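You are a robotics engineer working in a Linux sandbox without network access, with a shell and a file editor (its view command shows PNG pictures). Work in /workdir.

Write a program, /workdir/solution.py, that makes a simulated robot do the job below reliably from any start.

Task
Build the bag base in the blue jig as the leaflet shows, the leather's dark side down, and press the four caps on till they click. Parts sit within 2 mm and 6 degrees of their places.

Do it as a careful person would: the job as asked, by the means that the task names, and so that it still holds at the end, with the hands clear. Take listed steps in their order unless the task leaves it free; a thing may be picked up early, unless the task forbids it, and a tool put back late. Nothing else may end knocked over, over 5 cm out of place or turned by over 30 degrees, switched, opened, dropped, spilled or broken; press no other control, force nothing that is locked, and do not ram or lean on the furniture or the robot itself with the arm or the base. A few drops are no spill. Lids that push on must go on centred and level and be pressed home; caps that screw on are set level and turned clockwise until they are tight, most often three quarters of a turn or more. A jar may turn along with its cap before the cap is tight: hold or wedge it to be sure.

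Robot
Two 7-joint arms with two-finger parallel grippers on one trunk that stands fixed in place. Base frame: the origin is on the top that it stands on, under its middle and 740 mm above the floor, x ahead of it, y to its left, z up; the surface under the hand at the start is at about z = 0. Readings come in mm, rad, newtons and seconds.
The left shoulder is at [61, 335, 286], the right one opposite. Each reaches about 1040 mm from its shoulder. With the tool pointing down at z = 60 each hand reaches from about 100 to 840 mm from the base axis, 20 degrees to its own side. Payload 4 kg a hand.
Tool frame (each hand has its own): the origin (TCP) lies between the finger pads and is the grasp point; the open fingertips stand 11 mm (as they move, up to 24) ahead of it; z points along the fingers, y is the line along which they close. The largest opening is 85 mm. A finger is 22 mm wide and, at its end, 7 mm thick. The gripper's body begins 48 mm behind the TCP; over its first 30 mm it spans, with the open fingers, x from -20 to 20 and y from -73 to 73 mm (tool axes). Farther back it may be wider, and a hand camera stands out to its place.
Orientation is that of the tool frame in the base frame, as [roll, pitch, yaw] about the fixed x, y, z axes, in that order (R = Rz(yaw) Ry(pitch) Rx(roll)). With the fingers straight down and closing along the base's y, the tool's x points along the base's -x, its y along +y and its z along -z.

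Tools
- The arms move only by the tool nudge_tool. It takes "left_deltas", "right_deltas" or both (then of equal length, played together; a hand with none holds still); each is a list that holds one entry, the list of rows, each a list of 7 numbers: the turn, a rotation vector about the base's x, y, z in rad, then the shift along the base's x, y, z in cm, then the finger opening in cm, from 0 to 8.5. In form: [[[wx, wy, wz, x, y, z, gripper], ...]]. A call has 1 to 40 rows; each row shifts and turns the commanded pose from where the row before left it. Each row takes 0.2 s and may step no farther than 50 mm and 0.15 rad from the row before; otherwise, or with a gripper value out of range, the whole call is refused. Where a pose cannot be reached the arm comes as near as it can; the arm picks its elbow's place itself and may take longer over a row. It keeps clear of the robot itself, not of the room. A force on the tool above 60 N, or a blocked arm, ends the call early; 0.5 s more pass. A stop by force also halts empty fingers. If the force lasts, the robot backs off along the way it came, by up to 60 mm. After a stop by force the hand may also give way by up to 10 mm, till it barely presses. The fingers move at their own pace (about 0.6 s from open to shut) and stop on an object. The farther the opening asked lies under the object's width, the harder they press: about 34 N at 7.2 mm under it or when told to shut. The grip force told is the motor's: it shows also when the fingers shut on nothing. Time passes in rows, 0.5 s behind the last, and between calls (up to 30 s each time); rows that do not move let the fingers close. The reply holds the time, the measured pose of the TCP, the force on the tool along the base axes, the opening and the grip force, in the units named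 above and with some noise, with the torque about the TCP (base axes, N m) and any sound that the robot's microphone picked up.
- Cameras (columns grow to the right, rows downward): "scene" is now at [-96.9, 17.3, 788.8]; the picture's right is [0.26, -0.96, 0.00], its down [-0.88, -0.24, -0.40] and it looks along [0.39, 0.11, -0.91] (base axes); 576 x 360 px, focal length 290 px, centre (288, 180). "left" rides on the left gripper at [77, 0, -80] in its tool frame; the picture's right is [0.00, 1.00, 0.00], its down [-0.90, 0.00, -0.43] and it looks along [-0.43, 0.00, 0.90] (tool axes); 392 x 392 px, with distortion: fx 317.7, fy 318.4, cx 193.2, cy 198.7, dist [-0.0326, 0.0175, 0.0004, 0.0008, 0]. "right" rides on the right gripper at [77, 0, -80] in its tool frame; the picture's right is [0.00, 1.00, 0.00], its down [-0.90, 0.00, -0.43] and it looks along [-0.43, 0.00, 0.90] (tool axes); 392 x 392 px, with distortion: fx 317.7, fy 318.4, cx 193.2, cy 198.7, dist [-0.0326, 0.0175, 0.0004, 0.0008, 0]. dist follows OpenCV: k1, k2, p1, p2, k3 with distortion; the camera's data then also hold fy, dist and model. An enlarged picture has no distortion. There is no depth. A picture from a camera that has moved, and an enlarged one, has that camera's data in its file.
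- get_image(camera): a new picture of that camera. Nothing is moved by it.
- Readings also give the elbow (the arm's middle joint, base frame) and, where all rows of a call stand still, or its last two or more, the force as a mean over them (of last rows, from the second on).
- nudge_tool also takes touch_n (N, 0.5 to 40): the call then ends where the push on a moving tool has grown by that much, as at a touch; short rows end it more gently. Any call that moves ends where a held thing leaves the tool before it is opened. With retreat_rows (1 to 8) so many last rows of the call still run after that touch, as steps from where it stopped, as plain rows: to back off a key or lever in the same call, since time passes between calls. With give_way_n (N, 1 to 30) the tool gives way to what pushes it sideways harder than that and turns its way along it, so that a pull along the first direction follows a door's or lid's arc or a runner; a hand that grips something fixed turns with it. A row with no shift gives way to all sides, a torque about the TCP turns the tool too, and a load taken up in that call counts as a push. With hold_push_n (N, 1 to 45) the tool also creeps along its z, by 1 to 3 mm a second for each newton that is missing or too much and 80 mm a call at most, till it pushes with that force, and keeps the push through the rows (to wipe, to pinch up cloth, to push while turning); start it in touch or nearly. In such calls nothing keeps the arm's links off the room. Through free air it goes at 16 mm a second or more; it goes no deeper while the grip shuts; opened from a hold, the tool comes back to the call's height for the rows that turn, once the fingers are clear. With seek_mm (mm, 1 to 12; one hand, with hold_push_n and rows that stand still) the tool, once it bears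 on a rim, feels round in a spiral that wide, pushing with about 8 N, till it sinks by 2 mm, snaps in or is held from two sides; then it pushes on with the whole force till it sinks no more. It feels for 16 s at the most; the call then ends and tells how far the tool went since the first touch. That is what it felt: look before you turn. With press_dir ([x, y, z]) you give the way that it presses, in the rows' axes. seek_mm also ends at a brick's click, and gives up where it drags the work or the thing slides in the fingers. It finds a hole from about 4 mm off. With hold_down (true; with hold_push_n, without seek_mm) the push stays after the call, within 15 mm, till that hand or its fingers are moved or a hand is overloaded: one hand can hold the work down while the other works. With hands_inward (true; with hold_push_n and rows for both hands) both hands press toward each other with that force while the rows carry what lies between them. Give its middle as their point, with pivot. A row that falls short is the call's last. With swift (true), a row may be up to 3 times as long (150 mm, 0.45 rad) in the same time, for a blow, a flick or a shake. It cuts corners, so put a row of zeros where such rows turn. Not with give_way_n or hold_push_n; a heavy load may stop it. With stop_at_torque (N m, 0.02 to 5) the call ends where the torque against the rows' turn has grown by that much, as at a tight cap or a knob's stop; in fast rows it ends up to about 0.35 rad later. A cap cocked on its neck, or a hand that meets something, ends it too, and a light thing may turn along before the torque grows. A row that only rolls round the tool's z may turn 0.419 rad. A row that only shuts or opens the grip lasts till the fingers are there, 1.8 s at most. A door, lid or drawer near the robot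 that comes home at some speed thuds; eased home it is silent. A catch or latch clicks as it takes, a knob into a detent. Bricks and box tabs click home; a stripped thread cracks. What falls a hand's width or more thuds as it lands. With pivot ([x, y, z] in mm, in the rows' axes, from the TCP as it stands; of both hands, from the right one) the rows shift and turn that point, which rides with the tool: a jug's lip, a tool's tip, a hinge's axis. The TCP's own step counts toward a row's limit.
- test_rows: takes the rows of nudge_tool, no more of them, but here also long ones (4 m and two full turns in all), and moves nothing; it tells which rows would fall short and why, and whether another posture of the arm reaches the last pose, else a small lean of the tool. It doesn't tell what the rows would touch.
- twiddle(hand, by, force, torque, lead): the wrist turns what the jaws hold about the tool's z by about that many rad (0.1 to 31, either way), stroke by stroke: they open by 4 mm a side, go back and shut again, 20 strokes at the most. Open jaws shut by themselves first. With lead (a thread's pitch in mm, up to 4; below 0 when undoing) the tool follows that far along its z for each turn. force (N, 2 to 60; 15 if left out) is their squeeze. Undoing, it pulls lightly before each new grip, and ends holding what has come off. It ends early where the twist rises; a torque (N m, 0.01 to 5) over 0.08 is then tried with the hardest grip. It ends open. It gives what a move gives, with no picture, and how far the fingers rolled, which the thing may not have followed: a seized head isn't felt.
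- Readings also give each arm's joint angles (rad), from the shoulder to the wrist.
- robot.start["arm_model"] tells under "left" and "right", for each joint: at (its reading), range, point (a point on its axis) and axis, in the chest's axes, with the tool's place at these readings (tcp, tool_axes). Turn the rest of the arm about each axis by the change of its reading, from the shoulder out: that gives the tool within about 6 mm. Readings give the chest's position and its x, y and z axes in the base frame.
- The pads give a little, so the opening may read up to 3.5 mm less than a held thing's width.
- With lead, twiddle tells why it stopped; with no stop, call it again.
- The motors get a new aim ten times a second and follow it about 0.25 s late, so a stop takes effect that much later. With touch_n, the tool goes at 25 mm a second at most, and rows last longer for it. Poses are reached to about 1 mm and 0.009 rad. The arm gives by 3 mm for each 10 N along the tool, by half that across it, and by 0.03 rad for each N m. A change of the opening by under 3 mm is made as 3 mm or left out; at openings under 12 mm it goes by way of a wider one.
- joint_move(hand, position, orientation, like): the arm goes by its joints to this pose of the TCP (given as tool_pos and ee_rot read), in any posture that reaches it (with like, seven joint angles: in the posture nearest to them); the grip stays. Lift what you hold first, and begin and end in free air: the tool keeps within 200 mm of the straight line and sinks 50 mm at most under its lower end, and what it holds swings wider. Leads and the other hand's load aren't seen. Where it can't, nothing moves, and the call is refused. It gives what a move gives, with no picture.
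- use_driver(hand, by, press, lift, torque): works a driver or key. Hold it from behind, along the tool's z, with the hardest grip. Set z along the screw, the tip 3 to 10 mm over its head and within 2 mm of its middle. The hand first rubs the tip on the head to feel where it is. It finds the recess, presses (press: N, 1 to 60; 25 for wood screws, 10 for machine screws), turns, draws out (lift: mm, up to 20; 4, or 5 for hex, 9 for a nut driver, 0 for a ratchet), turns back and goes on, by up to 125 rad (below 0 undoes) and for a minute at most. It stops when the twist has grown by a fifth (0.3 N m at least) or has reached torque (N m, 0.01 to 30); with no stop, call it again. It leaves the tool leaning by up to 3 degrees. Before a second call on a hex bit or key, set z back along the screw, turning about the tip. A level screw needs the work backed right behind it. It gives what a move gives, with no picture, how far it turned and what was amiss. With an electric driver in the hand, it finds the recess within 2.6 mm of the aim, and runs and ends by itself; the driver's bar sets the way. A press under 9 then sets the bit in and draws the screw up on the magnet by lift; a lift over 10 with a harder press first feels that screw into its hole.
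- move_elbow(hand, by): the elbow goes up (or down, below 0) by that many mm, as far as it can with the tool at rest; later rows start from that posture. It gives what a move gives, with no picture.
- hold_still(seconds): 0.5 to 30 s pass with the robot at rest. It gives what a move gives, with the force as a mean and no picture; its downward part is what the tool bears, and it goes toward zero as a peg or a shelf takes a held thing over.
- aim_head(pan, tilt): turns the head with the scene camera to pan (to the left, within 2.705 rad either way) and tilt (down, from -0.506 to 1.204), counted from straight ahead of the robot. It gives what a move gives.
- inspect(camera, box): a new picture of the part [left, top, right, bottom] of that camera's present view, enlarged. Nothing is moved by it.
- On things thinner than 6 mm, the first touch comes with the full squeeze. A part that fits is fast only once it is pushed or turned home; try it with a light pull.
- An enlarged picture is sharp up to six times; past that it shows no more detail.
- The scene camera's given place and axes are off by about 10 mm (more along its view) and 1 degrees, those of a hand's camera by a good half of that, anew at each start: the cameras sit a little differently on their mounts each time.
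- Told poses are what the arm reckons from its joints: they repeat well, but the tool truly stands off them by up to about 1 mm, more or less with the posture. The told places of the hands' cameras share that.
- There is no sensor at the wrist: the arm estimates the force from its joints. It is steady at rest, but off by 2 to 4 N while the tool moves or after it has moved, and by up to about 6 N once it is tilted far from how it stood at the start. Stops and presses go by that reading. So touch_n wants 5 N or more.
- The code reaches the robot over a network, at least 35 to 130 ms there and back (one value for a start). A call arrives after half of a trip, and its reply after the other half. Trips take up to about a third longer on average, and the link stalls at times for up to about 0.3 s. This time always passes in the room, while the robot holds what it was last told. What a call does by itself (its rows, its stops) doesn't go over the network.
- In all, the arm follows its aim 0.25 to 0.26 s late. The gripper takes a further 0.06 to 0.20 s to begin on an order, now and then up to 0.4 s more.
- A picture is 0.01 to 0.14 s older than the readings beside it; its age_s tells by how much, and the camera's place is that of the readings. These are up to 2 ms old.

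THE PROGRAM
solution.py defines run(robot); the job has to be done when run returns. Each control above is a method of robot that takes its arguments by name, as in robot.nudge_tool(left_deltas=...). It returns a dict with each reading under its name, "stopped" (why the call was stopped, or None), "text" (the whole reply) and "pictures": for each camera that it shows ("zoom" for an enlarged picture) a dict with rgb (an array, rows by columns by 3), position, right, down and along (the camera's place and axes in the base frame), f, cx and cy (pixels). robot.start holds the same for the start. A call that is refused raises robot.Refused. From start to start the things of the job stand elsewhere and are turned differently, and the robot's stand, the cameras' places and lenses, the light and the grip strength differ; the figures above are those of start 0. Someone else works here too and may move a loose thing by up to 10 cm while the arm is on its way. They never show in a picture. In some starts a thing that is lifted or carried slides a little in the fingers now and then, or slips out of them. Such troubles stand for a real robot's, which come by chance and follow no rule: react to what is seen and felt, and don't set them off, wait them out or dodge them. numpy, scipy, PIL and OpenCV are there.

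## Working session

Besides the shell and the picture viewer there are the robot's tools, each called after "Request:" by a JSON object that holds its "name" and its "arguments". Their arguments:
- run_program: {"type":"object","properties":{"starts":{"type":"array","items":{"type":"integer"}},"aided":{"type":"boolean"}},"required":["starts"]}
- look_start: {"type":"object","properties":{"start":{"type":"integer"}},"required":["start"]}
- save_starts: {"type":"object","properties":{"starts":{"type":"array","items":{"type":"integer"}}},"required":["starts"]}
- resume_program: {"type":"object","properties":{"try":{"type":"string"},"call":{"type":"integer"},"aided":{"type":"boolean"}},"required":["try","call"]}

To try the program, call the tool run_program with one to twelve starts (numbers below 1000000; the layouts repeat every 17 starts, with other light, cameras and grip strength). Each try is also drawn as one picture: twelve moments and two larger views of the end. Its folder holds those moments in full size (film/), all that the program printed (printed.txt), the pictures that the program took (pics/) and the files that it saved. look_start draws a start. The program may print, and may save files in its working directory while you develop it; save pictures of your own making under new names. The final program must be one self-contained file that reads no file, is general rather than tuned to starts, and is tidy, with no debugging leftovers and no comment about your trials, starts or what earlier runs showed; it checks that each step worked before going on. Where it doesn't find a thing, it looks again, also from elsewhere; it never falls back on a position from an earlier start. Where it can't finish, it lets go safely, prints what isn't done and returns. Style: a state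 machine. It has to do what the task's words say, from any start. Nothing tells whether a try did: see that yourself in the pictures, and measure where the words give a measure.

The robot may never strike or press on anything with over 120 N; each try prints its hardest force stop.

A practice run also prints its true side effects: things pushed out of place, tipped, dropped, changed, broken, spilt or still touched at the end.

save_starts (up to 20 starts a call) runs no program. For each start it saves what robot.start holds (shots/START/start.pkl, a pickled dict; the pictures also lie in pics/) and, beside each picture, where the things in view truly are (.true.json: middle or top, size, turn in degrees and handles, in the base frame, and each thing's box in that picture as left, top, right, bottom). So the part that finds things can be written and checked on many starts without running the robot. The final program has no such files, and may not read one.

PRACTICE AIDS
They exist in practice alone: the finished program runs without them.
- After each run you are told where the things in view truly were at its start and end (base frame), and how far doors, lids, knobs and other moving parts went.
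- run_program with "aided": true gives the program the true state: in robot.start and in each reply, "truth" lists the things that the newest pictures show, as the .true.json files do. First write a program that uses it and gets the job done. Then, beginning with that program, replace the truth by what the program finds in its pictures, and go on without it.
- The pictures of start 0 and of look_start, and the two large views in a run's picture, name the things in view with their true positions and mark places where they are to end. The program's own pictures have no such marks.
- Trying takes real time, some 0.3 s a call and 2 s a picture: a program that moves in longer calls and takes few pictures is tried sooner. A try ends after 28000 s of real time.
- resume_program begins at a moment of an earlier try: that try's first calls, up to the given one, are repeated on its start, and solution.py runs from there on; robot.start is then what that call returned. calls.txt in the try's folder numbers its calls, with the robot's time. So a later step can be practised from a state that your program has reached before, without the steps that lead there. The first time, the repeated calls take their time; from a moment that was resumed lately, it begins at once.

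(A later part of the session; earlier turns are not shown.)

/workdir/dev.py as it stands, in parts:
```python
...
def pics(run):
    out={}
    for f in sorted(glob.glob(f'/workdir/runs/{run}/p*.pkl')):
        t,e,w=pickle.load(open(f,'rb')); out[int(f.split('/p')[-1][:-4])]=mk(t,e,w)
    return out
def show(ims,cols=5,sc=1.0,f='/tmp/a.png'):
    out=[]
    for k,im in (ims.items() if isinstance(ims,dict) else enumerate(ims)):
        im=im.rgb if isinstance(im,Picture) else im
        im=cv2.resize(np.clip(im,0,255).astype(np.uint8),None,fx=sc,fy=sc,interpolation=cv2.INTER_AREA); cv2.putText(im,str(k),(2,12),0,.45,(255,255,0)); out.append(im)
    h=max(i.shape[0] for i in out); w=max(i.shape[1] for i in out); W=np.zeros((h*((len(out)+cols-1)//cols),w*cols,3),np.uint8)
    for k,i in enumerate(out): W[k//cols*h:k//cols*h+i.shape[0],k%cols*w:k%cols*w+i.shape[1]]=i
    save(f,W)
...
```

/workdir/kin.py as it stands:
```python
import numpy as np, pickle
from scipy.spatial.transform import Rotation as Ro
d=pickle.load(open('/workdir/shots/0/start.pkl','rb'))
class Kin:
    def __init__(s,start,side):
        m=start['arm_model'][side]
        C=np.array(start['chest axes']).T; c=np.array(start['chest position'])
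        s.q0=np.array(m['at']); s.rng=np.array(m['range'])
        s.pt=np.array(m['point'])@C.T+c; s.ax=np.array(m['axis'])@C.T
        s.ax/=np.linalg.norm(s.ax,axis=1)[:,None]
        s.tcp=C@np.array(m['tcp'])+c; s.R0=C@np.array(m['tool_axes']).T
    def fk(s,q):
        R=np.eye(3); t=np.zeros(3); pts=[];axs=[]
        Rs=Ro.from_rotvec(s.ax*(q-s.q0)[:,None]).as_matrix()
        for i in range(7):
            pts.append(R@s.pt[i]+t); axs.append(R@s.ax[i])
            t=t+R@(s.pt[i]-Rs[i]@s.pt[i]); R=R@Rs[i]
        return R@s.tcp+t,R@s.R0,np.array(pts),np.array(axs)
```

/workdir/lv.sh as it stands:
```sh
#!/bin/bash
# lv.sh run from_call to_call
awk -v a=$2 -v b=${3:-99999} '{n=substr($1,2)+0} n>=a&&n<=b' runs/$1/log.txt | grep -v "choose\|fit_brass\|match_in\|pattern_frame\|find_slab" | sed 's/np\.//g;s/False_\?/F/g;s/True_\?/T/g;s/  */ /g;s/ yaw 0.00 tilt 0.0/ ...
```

Request:
{"name": "run_program", "arguments": {"starts": [3,7,11,13,15,12,9,0], "aided": true}}

```text
start 3: the program ran to its end; ended at 699 s after 644 calls; force stops 0; side effects: none; picture: runs/031_start3/film.png
truly, at the start (base frame, mm): brown leather panel middle [348.0, 323.0, 23.0], turned -90.0 degrees; grey stiffener panel middle [172.0, 323.0, 23.0], turned -90.0 degrees; red lining panel middle [260.0, 323.0, 23.0], turned -90.0 degrees; brass bag foot middle [410.0, -148.0, 7.0], turned 84.0 degrees; bag base leaflet middle [553.0, 330.0, 133.0], turned -94.0 degrees; bag base board middle [260.0, 53.0, 11.0], turned -90.0 degrees; blue base jig middle [220.0, 53.0, 19.0], turned -90.0 degrees; thread spool middle [635.0, -307.0, 32.0], turned -90.0 degrees; thread spool middle [650.0, -387.0, 32.0], turned -90.0 degrees
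truly, at the end (base frame, mm): brown leather panel middle [220.0, 52.0, 34.0], turned -90.0 degrees; grey stiffener panel middle [220.0, 52.0, 37.0], turned -90.0 degrees; red lining panel middle [220.0, 52.0, 40.0], turned -90.0 degrees; silver rivet cap middle [235.0, 128.0, 47.0], turned -90.0 degrees; silver rivet cap middle [205.0, 128.0, 47.0], turned -90.0 degrees; silver rivet cap middle [235.0, -22.0, 47.0], turned -65.0 degrees; silver rivet cap middle [205.0, -22.0, 47.0], turned -65.0 degrees; bag base leaflet middle [553.0, 330.0, 133.0], turned -94.0 degrees
The bag base is built, and its four caps are pressed home.

start 7: the program ran to its end; ended at 738 s after 610 calls; force stops 0; side effects: none; picture: runs/031_start7/film.png
truly, at the start (base frame, mm): brown leather panel middle [348.0, 323.0, 23.0], turned -90.0 degrees; grey stiffener panel middle [172.0, 323.0, 23.0], turned -90.0 degrees; red lining panel middle [260.0, 323.0, 23.0], turned -90.0 degrees; brass bag foot middle [375.0, -212.0, 21.0], turned -57.0 degrees; silver rivet cap middle [290.0, -137.0, 19.0], turned -90.0 degrees; silver rivet cap middle [290.0, -187.0, 19.0], turned -90.0 degrees; silver rivet cap middle [290.0, -237.0, 19.0], turned -90.0 degrees; silver rivet cap middle [290.0, -287.0, 19.0], turned -90.0 degrees; bag base board middle [260.0, 53.0, 11.0], turned -90.0 degrees; blue base jig middle [220.0, 53.0, 19.0], turned -90.0 degrees; bag base leaflet middle [548.0, 383.0, 133.0], turned -99.0 degrees; thread spool middle [635.0, -307.0, 32.0], turned -90.0 degrees; thread spool middle [650.0, -387.0, 32.0], turned -90.0 degrees; thread spool middle [640.0, -467.0, 32.0], turned -90.0 degrees
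truly, at the end (base frame, mm): brown leather panel middle [219.0, 54.0, 34.0], turned -90.0 degrees; grey stiffener panel middle [219.0, 54.0, 37.0], turned -90.0 degrees; red lining panel middle [220.0, 54.0, 40.0], turned -90.0 degrees; silver rivet cap middle [235.0, 128.0, 47.0], turned -90.0 degrees; silver rivet cap middle [205.0, 128.0, 47.0], turned -90.0 degrees; silver rivet cap middle [234.0, -22.0, 47.0], turned -65.0 degrees; silver rivet cap middle [204.0, -22.0, 47.0], turned -64.0 degrees; bag base leaflet middle [548.0, 383.0, 133.0], turned -99.0 degrees
The bag base is built, and its four caps are pressed home.

start 11: the program ran to its end; ended at 647 s after 566 calls; force stops 0; side effects: none; picture: runs/031_start11/film.png
truly, at the start (base frame, mm): brown leather panel middle [348.0, 223.0, 23.0], turned -90.0 degrees; grey stiffener panel middle [172.0, 223.0, 23.0], turned -90.0 degrees; red lining panel middle [260.0, 223.0, 23.0], turned -90.0 degrees; bag base leaflet middle [548.0, 323.0, 133.0], turned -92.0 degrees; thread spool middle [635.0, -407.0, 32.0], turned -90.0 degrees; bag base board middle [260.0, -47.0, 11.0], turned -90.0 degrees; blue base jig middle [220.0, -47.0, 19.0], turned -90.0 degrees; thread spool middle [650.0, -487.0, 32.0], turned -90.0 degrees; thread spool middle [640.0, -567.0, 32.0], turned -90.0 degrees
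truly, at the end (base frame, mm): brown leather panel middle [220.0, -47.0, 34.0], turned -90.0 degrees; grey stiffener panel middle [220.0, -48.0, 37.0], turned -90.0 degrees; red lining panel middle [220.0, -48.0, 40.0], turned -90.0 degrees; silver rivet cap middle [235.0, 27.0, 47.0], turned -66.0 degrees; silver rivet cap middle [205.0, 27.0, 47.0], turned -66.0 degrees; silver rivet cap middle [205.0, -122.0, 47.0], turned -29.0 degrees; silver rivet cap middle [235.0, -123.0, 48.0], turned -23.0 degrees; bag base leaflet middle [548.0, 323.0, 133.0], turned -92.0 degrees
Setback: the stiffener is not where it was seen
The bag base is built, and its four caps are pressed home.

start 13: the program ran to its end; ended at 785 s after 684 calls; force stops 0; side effects: none; picture: runs/031_start13/film.png
truly, at the start (base frame, mm): brown leather panel middle [348.0, 323.0, 23.0], turned -90.0 degrees; grey stiffener panel middle [172.0, 323.0, 23.0], turned -90.0 degrees; red lining panel middle [260.0, 323.0, 23.0], turned -90.0 degrees; brass bag foot middle [168.0, -233.0, 21.0], turned 121.0 degrees; brass bag foot middle [394.0, -233.0, 12.0], turned -123.0 degrees; thread spool middle [635.0, -307.0, 32.0], turned -90.0 degrees; bag base leaflet middle [521.0, 367.0, 133.0], turned -93.0 degrees; bag base board middle [260.0, 53.0, 11.0], turned -90.0 degrees; thread spool middle [650.0, -387.0, 32.0], turned -90.0 degrees; blue base jig middle [220.0, 53.0, 19.0], turned -90.0 degrees; thread spool middle [640.0, -467.0, 32.0], turned -90.0 degrees
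truly, at the end (base frame, mm): brown leather panel middle [220.0, 54.0, 34.0], turned -90.0 degrees; grey stiffener panel middle [220.0, 53.0, 37.0], turned -90.0 degrees; red lining panel middle [219.0, 53.0, 40.0], turned -90.0 degrees; silver rivet cap middle [235.0, 129.0, 48.0], turned -88.0 degrees; silver rivet cap middle [205.0, 129.0, 48.0], turned -89.0 degrees; silver rivet cap middle [235.0, -21.0, 47.0], turned -67.0 degrees; silver rivet cap middle [205.0, -22.0, 48.0], turned -67.0 degrees; bag base leaflet middle [521.0, 367.0, 133.0], turned -93.0 degrees
Setback: the views of the pockets do not agree
Setback: the left arm was stopped: stopped in row 5 (left hand): the held thing left the tool; the commanded pose is now the measured one
Setback: the left arm was stopped: stopped in row 3 (left hand): the held thing left the tool; the commanded pose is now the measured one
The bag base is built, and its four caps are pressed home.

start 15: the program ran to its end; ended at 635 s after 551 calls; force stops 0; side effects: none; picture: runs/031_start15/film.png
truly, at the start (base frame, mm): brown leather panel middle [348.0, 323.0, 23.0], turned -90.0 degrees; grey stiffener panel middle [172.0, 323.0, 23.0], turned -90.0 degrees; red lining panel middle [260.0, 323.0, 23.0], turned -90.0 degrees; brass bag foot middle [330.0, -183.0, 21.0], turned -108.0 degrees; bag base leaflet middle [534.0, 357.0, 133.0], turned -90.0 degrees; thread spool middle [635.0, -307.0, 32.0], turned -90.0 degrees; bag base board middle [260.0, 53.0, 11.0], turned -90.0 degrees; blue base jig middle [220.0, 53.0, 19.0], turned -90.0 degrees; thread spool middle [650.0, -387.0, 32.0], turned -90.0 degrees
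truly, at the end (base frame, mm): brown leather panel middle [220.0, 54.0, 34.0], turned -90.0 degrees; grey stiffener panel middle [220.0, 54.0, 37.0], turned -90.0 degrees; red lining panel middle [220.0, 54.0, 40.0], turned -90.0 degrees; silver rivet cap middle [235.0, 129.0, 47.0], turned -90.0 degrees; silver rivet cap middle [205.0, 129.0, 47.0], turned -90.0 degrees; silver rivet cap middle [236.0, -21.0, 47.0], turned -67.0 degrees; silver rivet cap middle [205.0, -21.0, 47.0], turned -63.0 degrees; bag base leaflet middle [534.0, 357.0, 133.0], turned -90.0 degrees
The bag base is built, and its four caps are pressed home.

start 12: the program ran to its end; ended at 734 s after 625 calls; force stops 0; side effects: none; picture: runs/031_start12/film.png
truly, at the start (base frame, mm): brown leather panel middle [348.0, 273.0, 23.0], turned -90.0 degrees; grey stiffener panel middle [172.0, 273.0, 23.0], turned -90.0 degrees; red lining panel middle [260.0, 273.0, 23.0], turned -90.0 degrees; thread spool middle [635.0, -357.0, 32.0], turned -90.0 degrees; thread spool middle [650.0, -437.0, 32.0], turned -90.0 degrees; thread spool middle [640.0, -517.0, 32.0], turned -90.0 degrees; bag base board middle [260.0, 3.0, 11.0], turned -90.0 degrees; blue base jig middle [220.0, 3.0, 19.0], turned -90.0 degrees; bag base leaflet middle [576.0, 358.0, 133.0], turned -89.0 degrees
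truly, at the end (base frame, mm): brown leather panel middle [220.0, 3.0, 34.0], turned -90.0 degrees; grey stiffener panel middle [220.0, 3.0, 37.0], turned -90.0 degrees; red lining panel middle [220.0, 3.0, 40.0], turned -90.0 degrees; silver rivet cap middle [206.0, 78.0, 47.0], turned -91.0 degrees; silver rivet cap middle [236.0, 78.0, 47.0], turned -66.0 degrees; silver rivet cap middle [205.0, -72.0, 47.0], turned -62.0 degrees; silver rivet cap middle [235.0, -72.0, 47.0], turned -29.0 degrees; bag base leaflet middle [576.0, 358.0, 133.0], turned -89.0 degrees
Setback: the left arm was stopped: stopped in row 5 (left hand): the held thing left the tool; the commanded pose is now the measured one
Setback: the left arm was stopped: stopped in row 6 (left hand): the held thing left the tool; the commanded pose is now the measured one
The bag base is built, and its four caps are pressed home.

start 9: the program ran to its end; ended at 1691 s after 1275 calls; force stops 0; side effects: none; picture: runs/031_start9/film.png
truly, at the start (base frame, mm): brown leather panel middle [348.0, 223.0, 23.0], turned -90.0 degrees; grey stiffener panel middle [172.0, 223.0, 23.0], turned -90.0 degrees; red lining panel middle [260.0, 223.0, 23.0], turned -90.0 degrees; brass bag foot middle [112.0, -189.0, 7.0], turned -89.0 degrees; brass bag foot middle [204.0, -377.0, 21.0], turned -49.0 degrees; brass bag foot middle [112.0, -157.0, 7.0], turned 90.0 degrees; silver rivet cap middle [290.0, -287.0, 19.0], turned -90.0 degrees; silver rivet cap middle [290.0, -337.0, 19.0], turned -90.0 degrees; silver rivet cap middle [290.0, -387.0, 19.0], turned -90.0 degrees; bag base leaflet middle [552.0, 246.0, 133.0], turned -83.0 degrees; thread spool middle [635.0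, -407.0, 32.0], turned -90.0 degrees; thread spool middle [650.0, -487.0, 32.0], turned -90.0 degrees; thread spool middle [640.0, -567.0, 32.0], turned -90.0 degrees; bag base board middle [260.0, -47.0, 11.0], turned -90.0 degrees; blue base jig middle [220.0, -47.0, 19.0], turned -90.0 degrees
truly, at the end (base frame, mm): brown leather panel middle [221.0, -47.0, 34.0], turned -90.0 degrees; red lining panel middle [220.0, -47.0, 40.0], turned -90.0 degrees; silver rivet cap middle [287.0, -249.0, 17.0], turned 145.0 degrees; bag base leaflet middle [552.0, 246.0, 133.0], turned -83.0 degrees
Setback: the left arm was stopped: stopped in row 5 (left hand): the held thing left the tool; the commanded pose is now the measured one
Setback: the left arm fell short
Setback: the left arm fell short
Setback: the right arm was stopped: stopped in row 5 (right hand): the held thing left the tool; the commanded pose is now the measured one
Setback: the fingers met something beside the cap
Setback: the fingers met something beside the cap
Setback: the fingers met something beside the cap
Setback: the fingers met something beside the cap
Setback: the fingers met something beside the cap
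Setback: the fingers met something beside the cap
Setback: the fingers met something beside the cap
Setback: the fingers met something beside the cap
Setback: the fingers met something beside the cap
Setback: the fingers met something beside the cap
Not done: 0 feet, 0 panels and 1 caps are still to be fitted.

start 0: the program ran to its end; ended at 622 s after 527 calls; force stops 0; side effects: none; picture: runs/031_start0/film.png
truly, at the start (base frame, mm): brown leather panel middle [348.0, 323.0, 23.0], turned -90.0 degrees; grey stiffener panel middle [172.0, 323.0, 23.0], turned -90.0 degrees; red lining panel middle [260.0, 323.0, 23.0], turned -90.0 degrees; thread spool middle [635.0, -307.0, 32.0], turned -90.0 degrees; thread spool middle [650.0, -387.0, 32.0], turned -90.0 degrees; bag base leaflet middle [524.0, 367.0, 133.0], turned -83.0 degrees; bag base board middle [260.0, 53.0, 11.0], turned -90.0 degrees; thread spool middle [640.0, -467.0, 32.0], turned -90.0 degrees; blue base jig middle [220.0, 53.0, 19.0], turned -90.0 degrees
truly, at the end (base frame, mm): brown leather panel middle [220.0, 52.0, 34.0], turned -90.0 degrees; grey stiffener panel middle [220.0, 52.0, 37.0], turned -90.0 degrees; red lining panel middle [220.0, 52.0, 40.0], turned -90.0 degrees; silver rivet cap middle [235.0, 127.0, 47.0], turned -90.0 degrees; silver rivet cap middle [205.0, 127.0, 47.0], turned -90.0 degrees; silver rivet cap middle [205.0, -23.0, 47.0], turned -63.0 degrees; silver rivet cap middle [235.0, -22.0, 47.0], turned -64.0 degrees; bag base leaflet middle [524.0, 367.0, 133.0], turned -83.0 degrees
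The bag base is built, and its four caps are pressed home.
```

```bash
cd /workdir && for r in runs/031_start*; do echo $r $(awk 'BEGIN{m=0;M=0}{if($6<m){m=$6;c=$1}; if($3>M)M=$3}END{print m,c,M}' $r/elbow.txt); done; grep -n '!!\|SHORT' runs/031_start9/log.txt | cut -c1-260
```

```text
runs/031_start0 -424.9 1 359.1
runs/031_start11 -505.9 1 355.1
runs/031_start12 -392.1 597 357.1
runs/031_start13 -419.9 1 359.1
runs/031_start15 -353.0 551 394.2
runs/031_start3 -363.2 1 362.0
runs/031_start7 -423.1 1 384.0
runs/031_start9 -367.9 998 392.1
94:[117] !! Setback the left arm was stopped: stopped in row 5 (left hand): the held thing left the tool; the commanded pose is now the measured one
207:[300]    SHORT [320.   -29.2   41.91   4.71   1.05   0.  ] [-0.66 -0.47 13.54 -0.   -0.02  0.01] ['left hand out of reach, approached as far as the arm can: row 2 (row 2: joint 6 at its end (1 is at the shoulder); short by 13.0 mm and 0.017 rad)']
208:[300] !! Setback the left arm fell short
212:[310]    SHORT [320.   -29.2   41.91   4.71   1.05   0.  ] [ 0.36 -1.37  5.5  -0.   -0.01  0.01] ['left hand out of reach, approached as far as the arm can: row 2 (row 2: joint 6 at its end (1 is at the shoulder); short by 6.0 mm and 0.017 rad)']
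213:[310] !! Setback the left arm fell short
401:[593] !! Setback the right arm was stopped: stopped in row 5 (right hand): the held thing left the tool; the commanded pose is now the measured one
421:[630] !! Setback the fingers met something beside the cap
440:[668] !! Setback the fingers met something beside the cap
497:[825] !! Setback the fingers met something beside the cap
516:[865] !! Setback the fingers met something beside the cap
536:[904] !! Setback the fingers met something beside the cap
566:[1025] !! Setback the fingers met something beside the cap
586:[1065] !! Setback the fingers met something beside the cap
605:[1104] !! Setback the fingers met something beside the cap
624:[1144] !! Setback the fingers met something beside the cap
654:[1267] !! Setback the fingers met something beside the cap
```

```bash
cd /workdir && W=220 ./lv.sh 031_start9 575 680; echo ......; W=220 ./lv.sh 031_start9 100 330 | grep -v "locate\|settle" | head -90
```

```text
[583] measure_cap -> F([ 289.82 -387.25 22.45])
[583] == grasp right 735.2 4 3 2 
[587] settle 2 [ 289.82 -387.25 34.4 -3.67 0. 0. ] [-0.1 -0.41 -0.6 -3.4 2. 1.59]
[588] lower 16.65 F [ 290.16 -386.98 16.3 -3.67 0. 0. ] [-0.2, 0.3, -0.7] 23.6
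[589] grip (0.0,) 14.8 40.4
[590] == fit_cap right 748.4 4 3 2 F([ 0.02 0. -5.35] yaw 180.00 tilt 179.8)
[593] STOP stopped in row 5 (right hand): the held thing left the tool; the commanded pose is now the measured one
[593] !! Setback the right arm was stopped: stopped in row 5 (right hand): the held thing left the tool; the commanded pose is now the measured one
[593] == recover right 752.6 4 3 2 F([ 0.02 0. -5.35] yaw 180.00 tilt 179.8)
[595] grip (10.0,) 10.0 0.1
[596] == survey right 755.9 4 3 2 
[604] truth cap(287,-249,17 y146 t65)
[610] {'leather': [], 'stiffener': [], 'lining': [], 'foot': [], 'cap': [[295.0, -253.0], [303.0, -345.0], [393.0, -290.0], [138.0, -276.0], [135.0, -241.0], [395.0, -400.0]]} 153
[610] == inspect right 763.4 4 3 2 
[615] == seek right 775.5 4 3 2 
[615] == seek_small right 775.5 4 3 2 
[625] measure_cap -> F([ 289.87 -248.5 19.02] yaw 1.36 tilt 64.5)
[625] == grasp right 787.4 4 3 2 
[629] settle 2 [ 286.49 -249.07 33.08 -2.97 0. 0. ] [ 0.07 -0.35 -0.58 1.44 -2. 0.59]
[630] lower 11.58 T [ 286.75 -248.37 15.8 -2.97 -0. -0. ] [-0.5, 0.0, -0.4] 23.6
[630] !! Setback the fingers met something beside the cap
[630] == recover right 802.8 4 3 2 
[632] grip (34.0,) 34.0 0.1
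[633] == survey right 807.3 4 3 2 
[647] {'leather': [], 'stiffener': [], 'lining': [], 'foot': [], 'cap': [[295.0, -253.0], [302.0, -346.0], [393.0, -289.0], [138.0, -276.0], [135.0, -241.0], [395.0, -398.0]]} 153
[647] == inspect right 818.0 4 3 2 
[652] == seek right 830.0 4 3 2 
[652] == seek_small right 830.0 4 3 2 
[662] measure_cap -> F([ 289.8 -248.62 18.92] yaw 14.38 tilt 64.8)
[662] == grasp right 843.0 4 3 2 
[667] settle 3 [ 286.41 -249.21 33.09 -2.97 0. 0. ] [ 0.11 -0.08 0.61 1.74 5. 0.59]
[668] lower 13.28 T [ 286.21 -248.64 15. -2.97 0.01 -0. ] [-1.7, 0.3, 0.7] 24.5
[668] !! Setback the fingers met something beside the cap
[668] == recover right 858.2 4 3 2 
[670] grip (34.5,) 34.3 0.1
[671] == survey right 862.9 4 3 2 
......
[102] measure_foot -> F([ 203.9 -376.68 18. ])
[102] == grasp left 124.6 0 0 0 
[113] lower 21.82 F [ 203.62 -377.16 22.1 2.62 0. 0. ] [0.5, -0.9, 1.0] 13.6
[114] grip (0.0,) 4.1 36.1
[115] == fit_foot left 142.4 0 0 0 F([ 0.04 -0. 3.8 ] yaw 180.00 tilt 179.9)
[117] STOP stopped in row 5 (left hand): the held thing left the tool; the commanded pose is now the measured one
[117] !! Setback the left arm was stopped: stopped in row 5 (left hand): the held thing left the tool; the commanded pose is now the measured one
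[117] == recover left 144.1 0 0 0 F([ 0.04 -0. 3.8 ] yaw 180.00 tilt 179.9)
[119] grip (10.0,) 10.0 0.1
[119] == survey left 146.6 0 0 0 
[130] truth foot(216,-356,21 y-48 t0)
[136] {'leather': [[346.0, 228.0]], 'stiffener': [[168.0, 226.0]], 'lining': [[256.0, 226.0]], 'foot': [[225.0, -362.0], [304.0, -208.0], [121.0, -191.0], [120.0, -159.0]], 'cap': [[300.0, -293.0], [298.0, -241.0], [305.
[136] == inspect left 159.4 0 0 0 
[143] == seek left 175.6 0 0 0 
[143] == seek_small left 175.6 0 0 0 
[152] measure_foot -> F([ 216.06 -355.15 18. ])
[152] == grasp left 184.3 0 0 0 
[156] lower 21.00 F [ 216.25 -355.56 20.4 3.14 0. -0. ] [-0.6, -1.7, 1.2] 13.9
[157] grip (0.0,) 4.1 35.7
[158] == fit_foot left 197.2 0 0 0 F([-0.19 -0. 2.5 ] yaw 180.00 tilt 179.9)
[172] lower 28.76 T [205.1 28.19 35.1 0. 0. -0. ] [-0.5, -1.4, 1.8] 4.1
[172] insert [204.93 28.02 28. ] 4.40 [-0.19 -0. 2.5 ] part [205.29 28.19 32.6 ]
[174] grip (14.0,) 13.9 0.0
[175] == inspect left 219.3 1 0 0 
[180] truth foot(205,28,35 y132 t0)
[180] == seek left 224.4 1 0 0 
[180] == seek_small left 224.4 1 0 0 
[188] measure_foot -> F([ 296.75 -205.96 18. ])
[188] == grasp left 233.0 1 0 0 
[193] lower 20.10 F [ 296.3 -206.31 21.4 -0. 0. -0. ] [-0.1, -1.2, 0.9] 13.9
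[194] grip (0.0,) 4.1 36.3
[195] == fit_foot left 242.1 1 0 0 F([-0.45 0. 3.4 ] yaw 180.00 tilt 180.0)
[204] lower 28.80 T [234.8 28.49 35.7 -0. 0. -0. ] [-0.3, -1.5, 1.0] 4.1
[204] insert [235.01 28.43 28. ] 4.70 [-0.45 0. 3.4 ] part [235.25 28.49 32.3 ]
[206] grip (14.0,) 13.9 0.1
[207] == inspect left 257.6 2 0 0 
[211] truth foot(235,28,35 y-169 t0)
[211] == seek left 260.9 2 0 0 
[211] == seek_small left 260.9 2 0 0 
[219] measure_foot -> F([ 114.92 -189.24 6.4 ] yaw 179.40 tilt 85.4)
[219] == grasp left 274.1 2 0 0 
[224] lower 2.73 F [ 99.4 -189. 3.4 0.39 -0. -0. ] [-0.5, -1.4, 1.7] 14.5
[225] grip (0.0,) 4.1 35.5
[226] == set_down left 290.9 2 0 0 F([-15.55 -0. -3.21] yaw 180.00 tilt 95.4)
[234] lower 15.89 T [329.38 -79.58 34.2 3.14 1.05 -0. ] [-0.6, -2.2, 1.3] 3.6
[236] grip (28.0,) 28.1 0.0
[240] == seek left 315.6 2 0 0 
[240] == seek_small left 315.6 2 0 0 
[244] truth foot(310,-79,21 y20 t0)
[247] measure_foot -> F([309.9 -79.59 18. ])
[247] == grasp left 321.0 2 0 0 
[255] lower 21.36 F [309.85 -79.34 21.8 3.14 -0. -0.01] [0.4, -1.7, 0.7] 13.9
[256] grip (0.0,) 4.1 35.7
[257] == fit_foot left 333.1 2 0 0 F([-0.05 0. 3.9 ] yaw 180.00 tilt 179.9)
[261] truth foot(270,-127,69 y-160 t0)
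[266] lower 29.76 T [ 204. -122.69 35.9 -0. 0. -0. ] [-0.4, -1.3, 2.5] 4.1
[266] insert [ 204.81 -121.99 28. ] 5.00 [-0.05 0. 3.9 ] part [ 204.05 -122.7 32. ]
[268] grip (14.0,) 13.9 0.1
[269] == inspect left 351.1 3 0 0 
[273] truth foot(204,-123,35 y-160 t0)
[273] == seek left 354.4 3 0 0 
[273] == seek_small left 354.4 3 0 0 
[281] measure_foot -> F([ 115.51 -156.68 5.38] yaw 0.55 tilt 94.3)
[281] == grasp left 363.6 3 0 0 
[290] lower -0.38 F [ 103.52 -157.08 0.1 0.01 -0. 0. ] [-1.6, -0.2, 2.1] 14.5
[291] grip (0.0,) 4.1 34.9
[292] == set_down left 377.4 3 0 0 F([-12.24 0. -5.43] yaw 0.00 tilt 85.9)
[300] SHORT [320. -29.2 41.91 4.71 1.05 0. ] [-0.66 -0.47 13.54 -0. -0.02 0.01] ['left hand out of reach, approached as far as the arm can: row 2 (row 2: joint 6 at its end (1 is at the shoulder); short by 13.0 mm and 0.
[300] !! Setback the left arm fell short
[300] == recover left 394.4 3 0 0 F([-12.24 0. -5.43] yaw 0.00 tilt 85.9)
[302] == set_down left 397.2 3 0 0 F([-12.24 0. -5.43] yaw 0.00 tilt 85.9)
[310] SHORT [320. -29.2 41.91 4.71 1.05 0. ] [ 0.36 -1.37 5.5 -0. -0.01 0.01] ['left hand out of reach, approached as far as the arm can: row 2 (row 2: joint 6 at its end (1 is at the shoulder); short by 6.0 mm and 0.017
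[310] !! Setback the left arm fell short
[310] == recover left 409.8 3 0 0 F([-12.24 0. -5.43] yaw 0.00 tilt 85.9)
[313] == set_down left 412.9 3 0 0 F([-12.24 0. -5.43] yaw 0.00 tilt 85.9)
[321] lower 11.91 T [340.74 30.73 26.18 4.72 1.05 0.01] [-0.1, -0.5, 4.4] 3.6
[323] grip (28.0,) 28.1 0.1
[327] == seek left 432.3 3 0 0 
[327] == seek_small left 432.3 3 0 0 
```

```bash
cd /workdir && cat dev.py; python -c "
from dev import *
P=pics('031_start9')
print([k for k in P if 615<k<665])
"
```

```text
import glob, json, pickle, numpy as np, cv2
from PIL import Image
np.set_printoptions(precision=2,suppress=True,linewidth=200)
exec(''.join(open(f).read() for f in sorted(glob.glob('/workdir/src/[0-3]*.py'))))
def mk(t,error=np.zeros(6),wood=np.ones(3)):
    rgb,p,R,f,m=t
    return Picture(dict(rgb=rgb,f=f[0],fy=f[1],cx=m[0]+.5,cy=m[1]+.5),Frame(p,R),error,wood)
def load(f,error=np.zeros(6),wood=np.ones(3)):
    d=json.load(open(f.replace('.png','.json'))); d['rgb']=np.array(Image.open(f).convert('RGB')); return Picture(d,told_camera(d),error,wood)
def save(f,im): Image.fromarray(np.clip(im,0,255).astype(np.uint8)).save(f)

def pics(run):
    out={}
    for f in sorted(glob.glob(f'/workdir/runs/{run}/p*.pkl')):
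        t,e,w=pickle.load(open(f,'rb')); out[int(f.split('/p')[-1][:-4])]=mk(t,e,w)
    return out
def show(ims,cols=5,sc=1.0,f='/tmp/a.png'):
    out=[]
    for k,im in (ims.items() if isinstance(ims,dict) else enumerate(ims)):
        im=im.rgb if isinstance(im,Picture) else im
        im=cv2.resize(np.clip(im,0,255).astype(np.uint8),None,fx=sc,fy=sc,interpolation=cv2.INTER_AREA); cv2.putText(im,str(k),(2,12),0,.45,(255,255,0)); out.append(im)
    h=max(i.shape[0] for i in out); w=max(i.shape[1] for i in out); W=np.zeros((h*((len(out)+cols-1)//cols),w*cols,3),np.uint8)
    for k,i in enumerate(out): W[k//cols*h:k//cols*h+i.shape[0],k%cols*w:k%cols*w+i.shape[1]]=i
    save(f,W)
def draw(pic,frame,outline,col=(255,0,0),im=None):
    im=np.ascontiguousarray(np.clip(pic.rgb,0,255).astype(np.uint8)) if im is None else im
    for x,y in pic.project(frame.outer(outline.points)): cv2.circle(im,(int(round(x)),int(round(y))),1,col,-1)
    return im
[622, 625, 642, 643, 644, 645, 646, 647, 652, 659, 662]
```

```bash
cd /workdir && python -c "
from dev import *
P=pics('031_start9')
show({k:P[k] for k in (622,625,659,662)},cols=2,sc=1.0)
"; grep -n "truth.*cap" runs/031_start9/log.txt | tail -12
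```

```text
4:[8]       truth foot(297,-206,21 y-171 t0) cap(290,-237,19 y-90 t0)
347:[515]       truth cap(255,31,70 y-61 t0)
349:[518]       truth cap(204,28,60 y-61 t0)
359:[529]       truth leather(220,-46,34 y-90 t0) stiffener(220,-46,37 y-90 t0) lining(220,-46,40 y-90 t0) cap(206,28,47 y-61 t0)
375:[557]       truth cap(235,28,61 y-61 t1)
385:[573]       truth leather(221,-47,34 y-90 t0) cap(236,27,47 y-64 t0)
405:[604]       truth cap(287,-249,17 y146 t65)
473:[795]       truth cap(270,-126,72 y115 t0)
475:[798]       truth cap(204,-121,61 y115 t0)
485:[812]       truth stiffener(221,-47,37 y-90 t0) cap(205,-122,47 y114 t0)
520:[878]       truth cap(287,-249,17 y145 t65)
570:[1038]       truth cap(287,-249,17 y145 t66)
```

View /tmp/a.png

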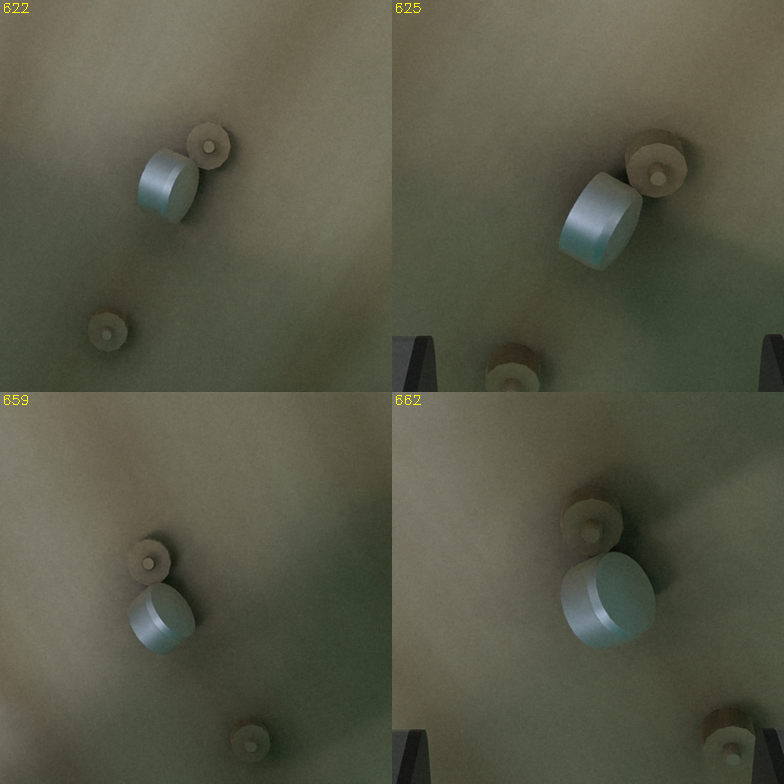

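```bash
cd /workdir && python -c "
from kin import *
np.set_printoptions(precision=2,suppress=True,linewidth=200)
for s in ('left','right'):
    k=Kin(d,s); print(k.rng.T); print(k.pt); print(k.q0)
"; W=220 ./lv.sh 030_start0 305 520 | grep -v "locate\|settle" | head -70
```

```text
[[-3.05 -2.2  -3.05  0.03 -3.05 -2.04 -3.05]
 [ 3.05  2.2   3.05  2.53  3.05  2.04  3.05]]
[[ 60.33 329.88 157.5 ]
 [ 61.13 335.18 285.8 ]
 [139.93 330.04 480.9 ]
 [214.03 313.61 677.2 ]
 [367.07 176.75 640.5 ]
 [446.64 109.62 621.2 ]
 [446.64 109.42 453.7 ]]
[ 0.15  0.38 -0.55  1.43  0.2   1.39  2.44]
[[-3.05 -2.2  -3.05  0.03 -3.05 -2.04 -3.05]
 [ 3.05  2.2   3.05  2.53  3.05  2.04  3.05]]
[[  60.07 -330.12  157.5 ]
 [  57.77 -334.92  285.8 ]
 [ 154.84 -388.86  464.6 ]
 [ 251.73 -432.3   646.3 ]
 [ 408.78 -300.36  609.2 ]
 [ 490.11 -235.5   588.7 ]
 [ 490.21 -235.4   421.3 ]]
[-0.45  0.56 -1.09  1.51  0.5   1.38  2.47]
[305] STOP stopped in row 5 (right hand): the arm was blocked (upper arm on something outside); the commanded pose is now the measured one
[305] !! Setback the right arm was stopped: stopped in row 5 (right hand): the arm was blocked (upper arm on something outside); the commanded pose is now the measured one
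[305] == recover left 353.5 4 0 0 F([27.84 0. -8.56] yaw 180.00 tilt 179.9)
[306] == set_down left 363.7 4 0 0 F([27.84 0. -8.56] yaw 180.00 tilt 179.9)
[326] lower 2.88 T [346.71 350.7 16.8 1.56 0. -0. ] [-1.3, -0.4, 0.1] 56.1
[328] grip (68.0,) 67.9 0.2
[329] == inspect left 397.1 4 0 0 
[335] truth leather(346,324,23 y-90 t180)
[335] == seek left 403.5 4 0 0 
[335] == sight_pins left 403.5 4 0 0 
[344] == seek_panel left 412.2 4 0 0 
[350] measure_panel leather -> F([346.62 323.83 25.86] yaw 89.43 tilt 0.5)
[350] == grasp left 417.9 4 0 0 
[355] lower 16.05 F [346.86 323.65 14.7 1.56 -0. 0. ] [-0.2, -0.3, -0.4] 67.9
[356] grip (50.0,) 56.1 19.6
[357] == turn_over left 426.5 4 0 0 F([ -0.2 0. -11.06] yaw 180.00 tilt 179.9)
[367] STOP stopped in row 6 (right hand): the arm was blocked (upper arm on something outside); the commanded pose is now the measured one
[367] !! Setback the right arm was stopped: stopped in row 6 (right hand): the arm was blocked (upper arm on something outside); the commanded pose is now the measured one
[367] == recover left 438.0 4 0 0 F([ -0.2 0. -11.06] yaw 180.00 tilt 179.9)
[368] == set_down left 449.2 4 0 0 F([ -0.2 0. -11.06] yaw 180.00 tilt 179.9)
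[401] !! Setback no way to reach it
[401] == recover left 449.2 4 0 0 F([ -0.2 0. -11.06] yaw 180.00 tilt 179.9)
[402] == set_down left 470.2 4 0 0 F([ -0.2 0. -11.06] yaw 180.00 tilt 179.9)
[426] !! Setback no way to reach it
[426] == recover left 470.2 4 0 0 F([ -0.2 0. -11.06] yaw 180.00 tilt 179.9)
[427] == set_down left 473.4 4 0 0 F([ -0.2 0. -11.06] yaw 180.00 tilt 179.9)
[451] !! Setback no way to reach it
[451] == recover left 473.4 4 0 0 F([ -0.2 0. -11.06] yaw 180.00 tilt 179.9)
[452] == set_down left 476.5 4 0 0 F([ -0.2 0. -11.06] yaw 180.00 tilt 179.9)
[476] !! Setback no way to reach it
[476] == recover left 476.5 4 0 0 F([ -0.2 0. -11.06] yaw 180.00 tilt 179.9)
[477] == set_down left 479.6 4 0 0 F([ -0.2 0. -11.06] yaw 180.00 tilt 179.9)
[501] !! Setback no way to reach it
[501] == recover left 479.6 4 0 0 F([ -0.2 0. -11.06] yaw 180.00 tilt 179.9)
[502] == set_down left 482.7 4 0 0 F([ -0.2 0. -11.06] yaw 180.00 tilt 179.9)
```

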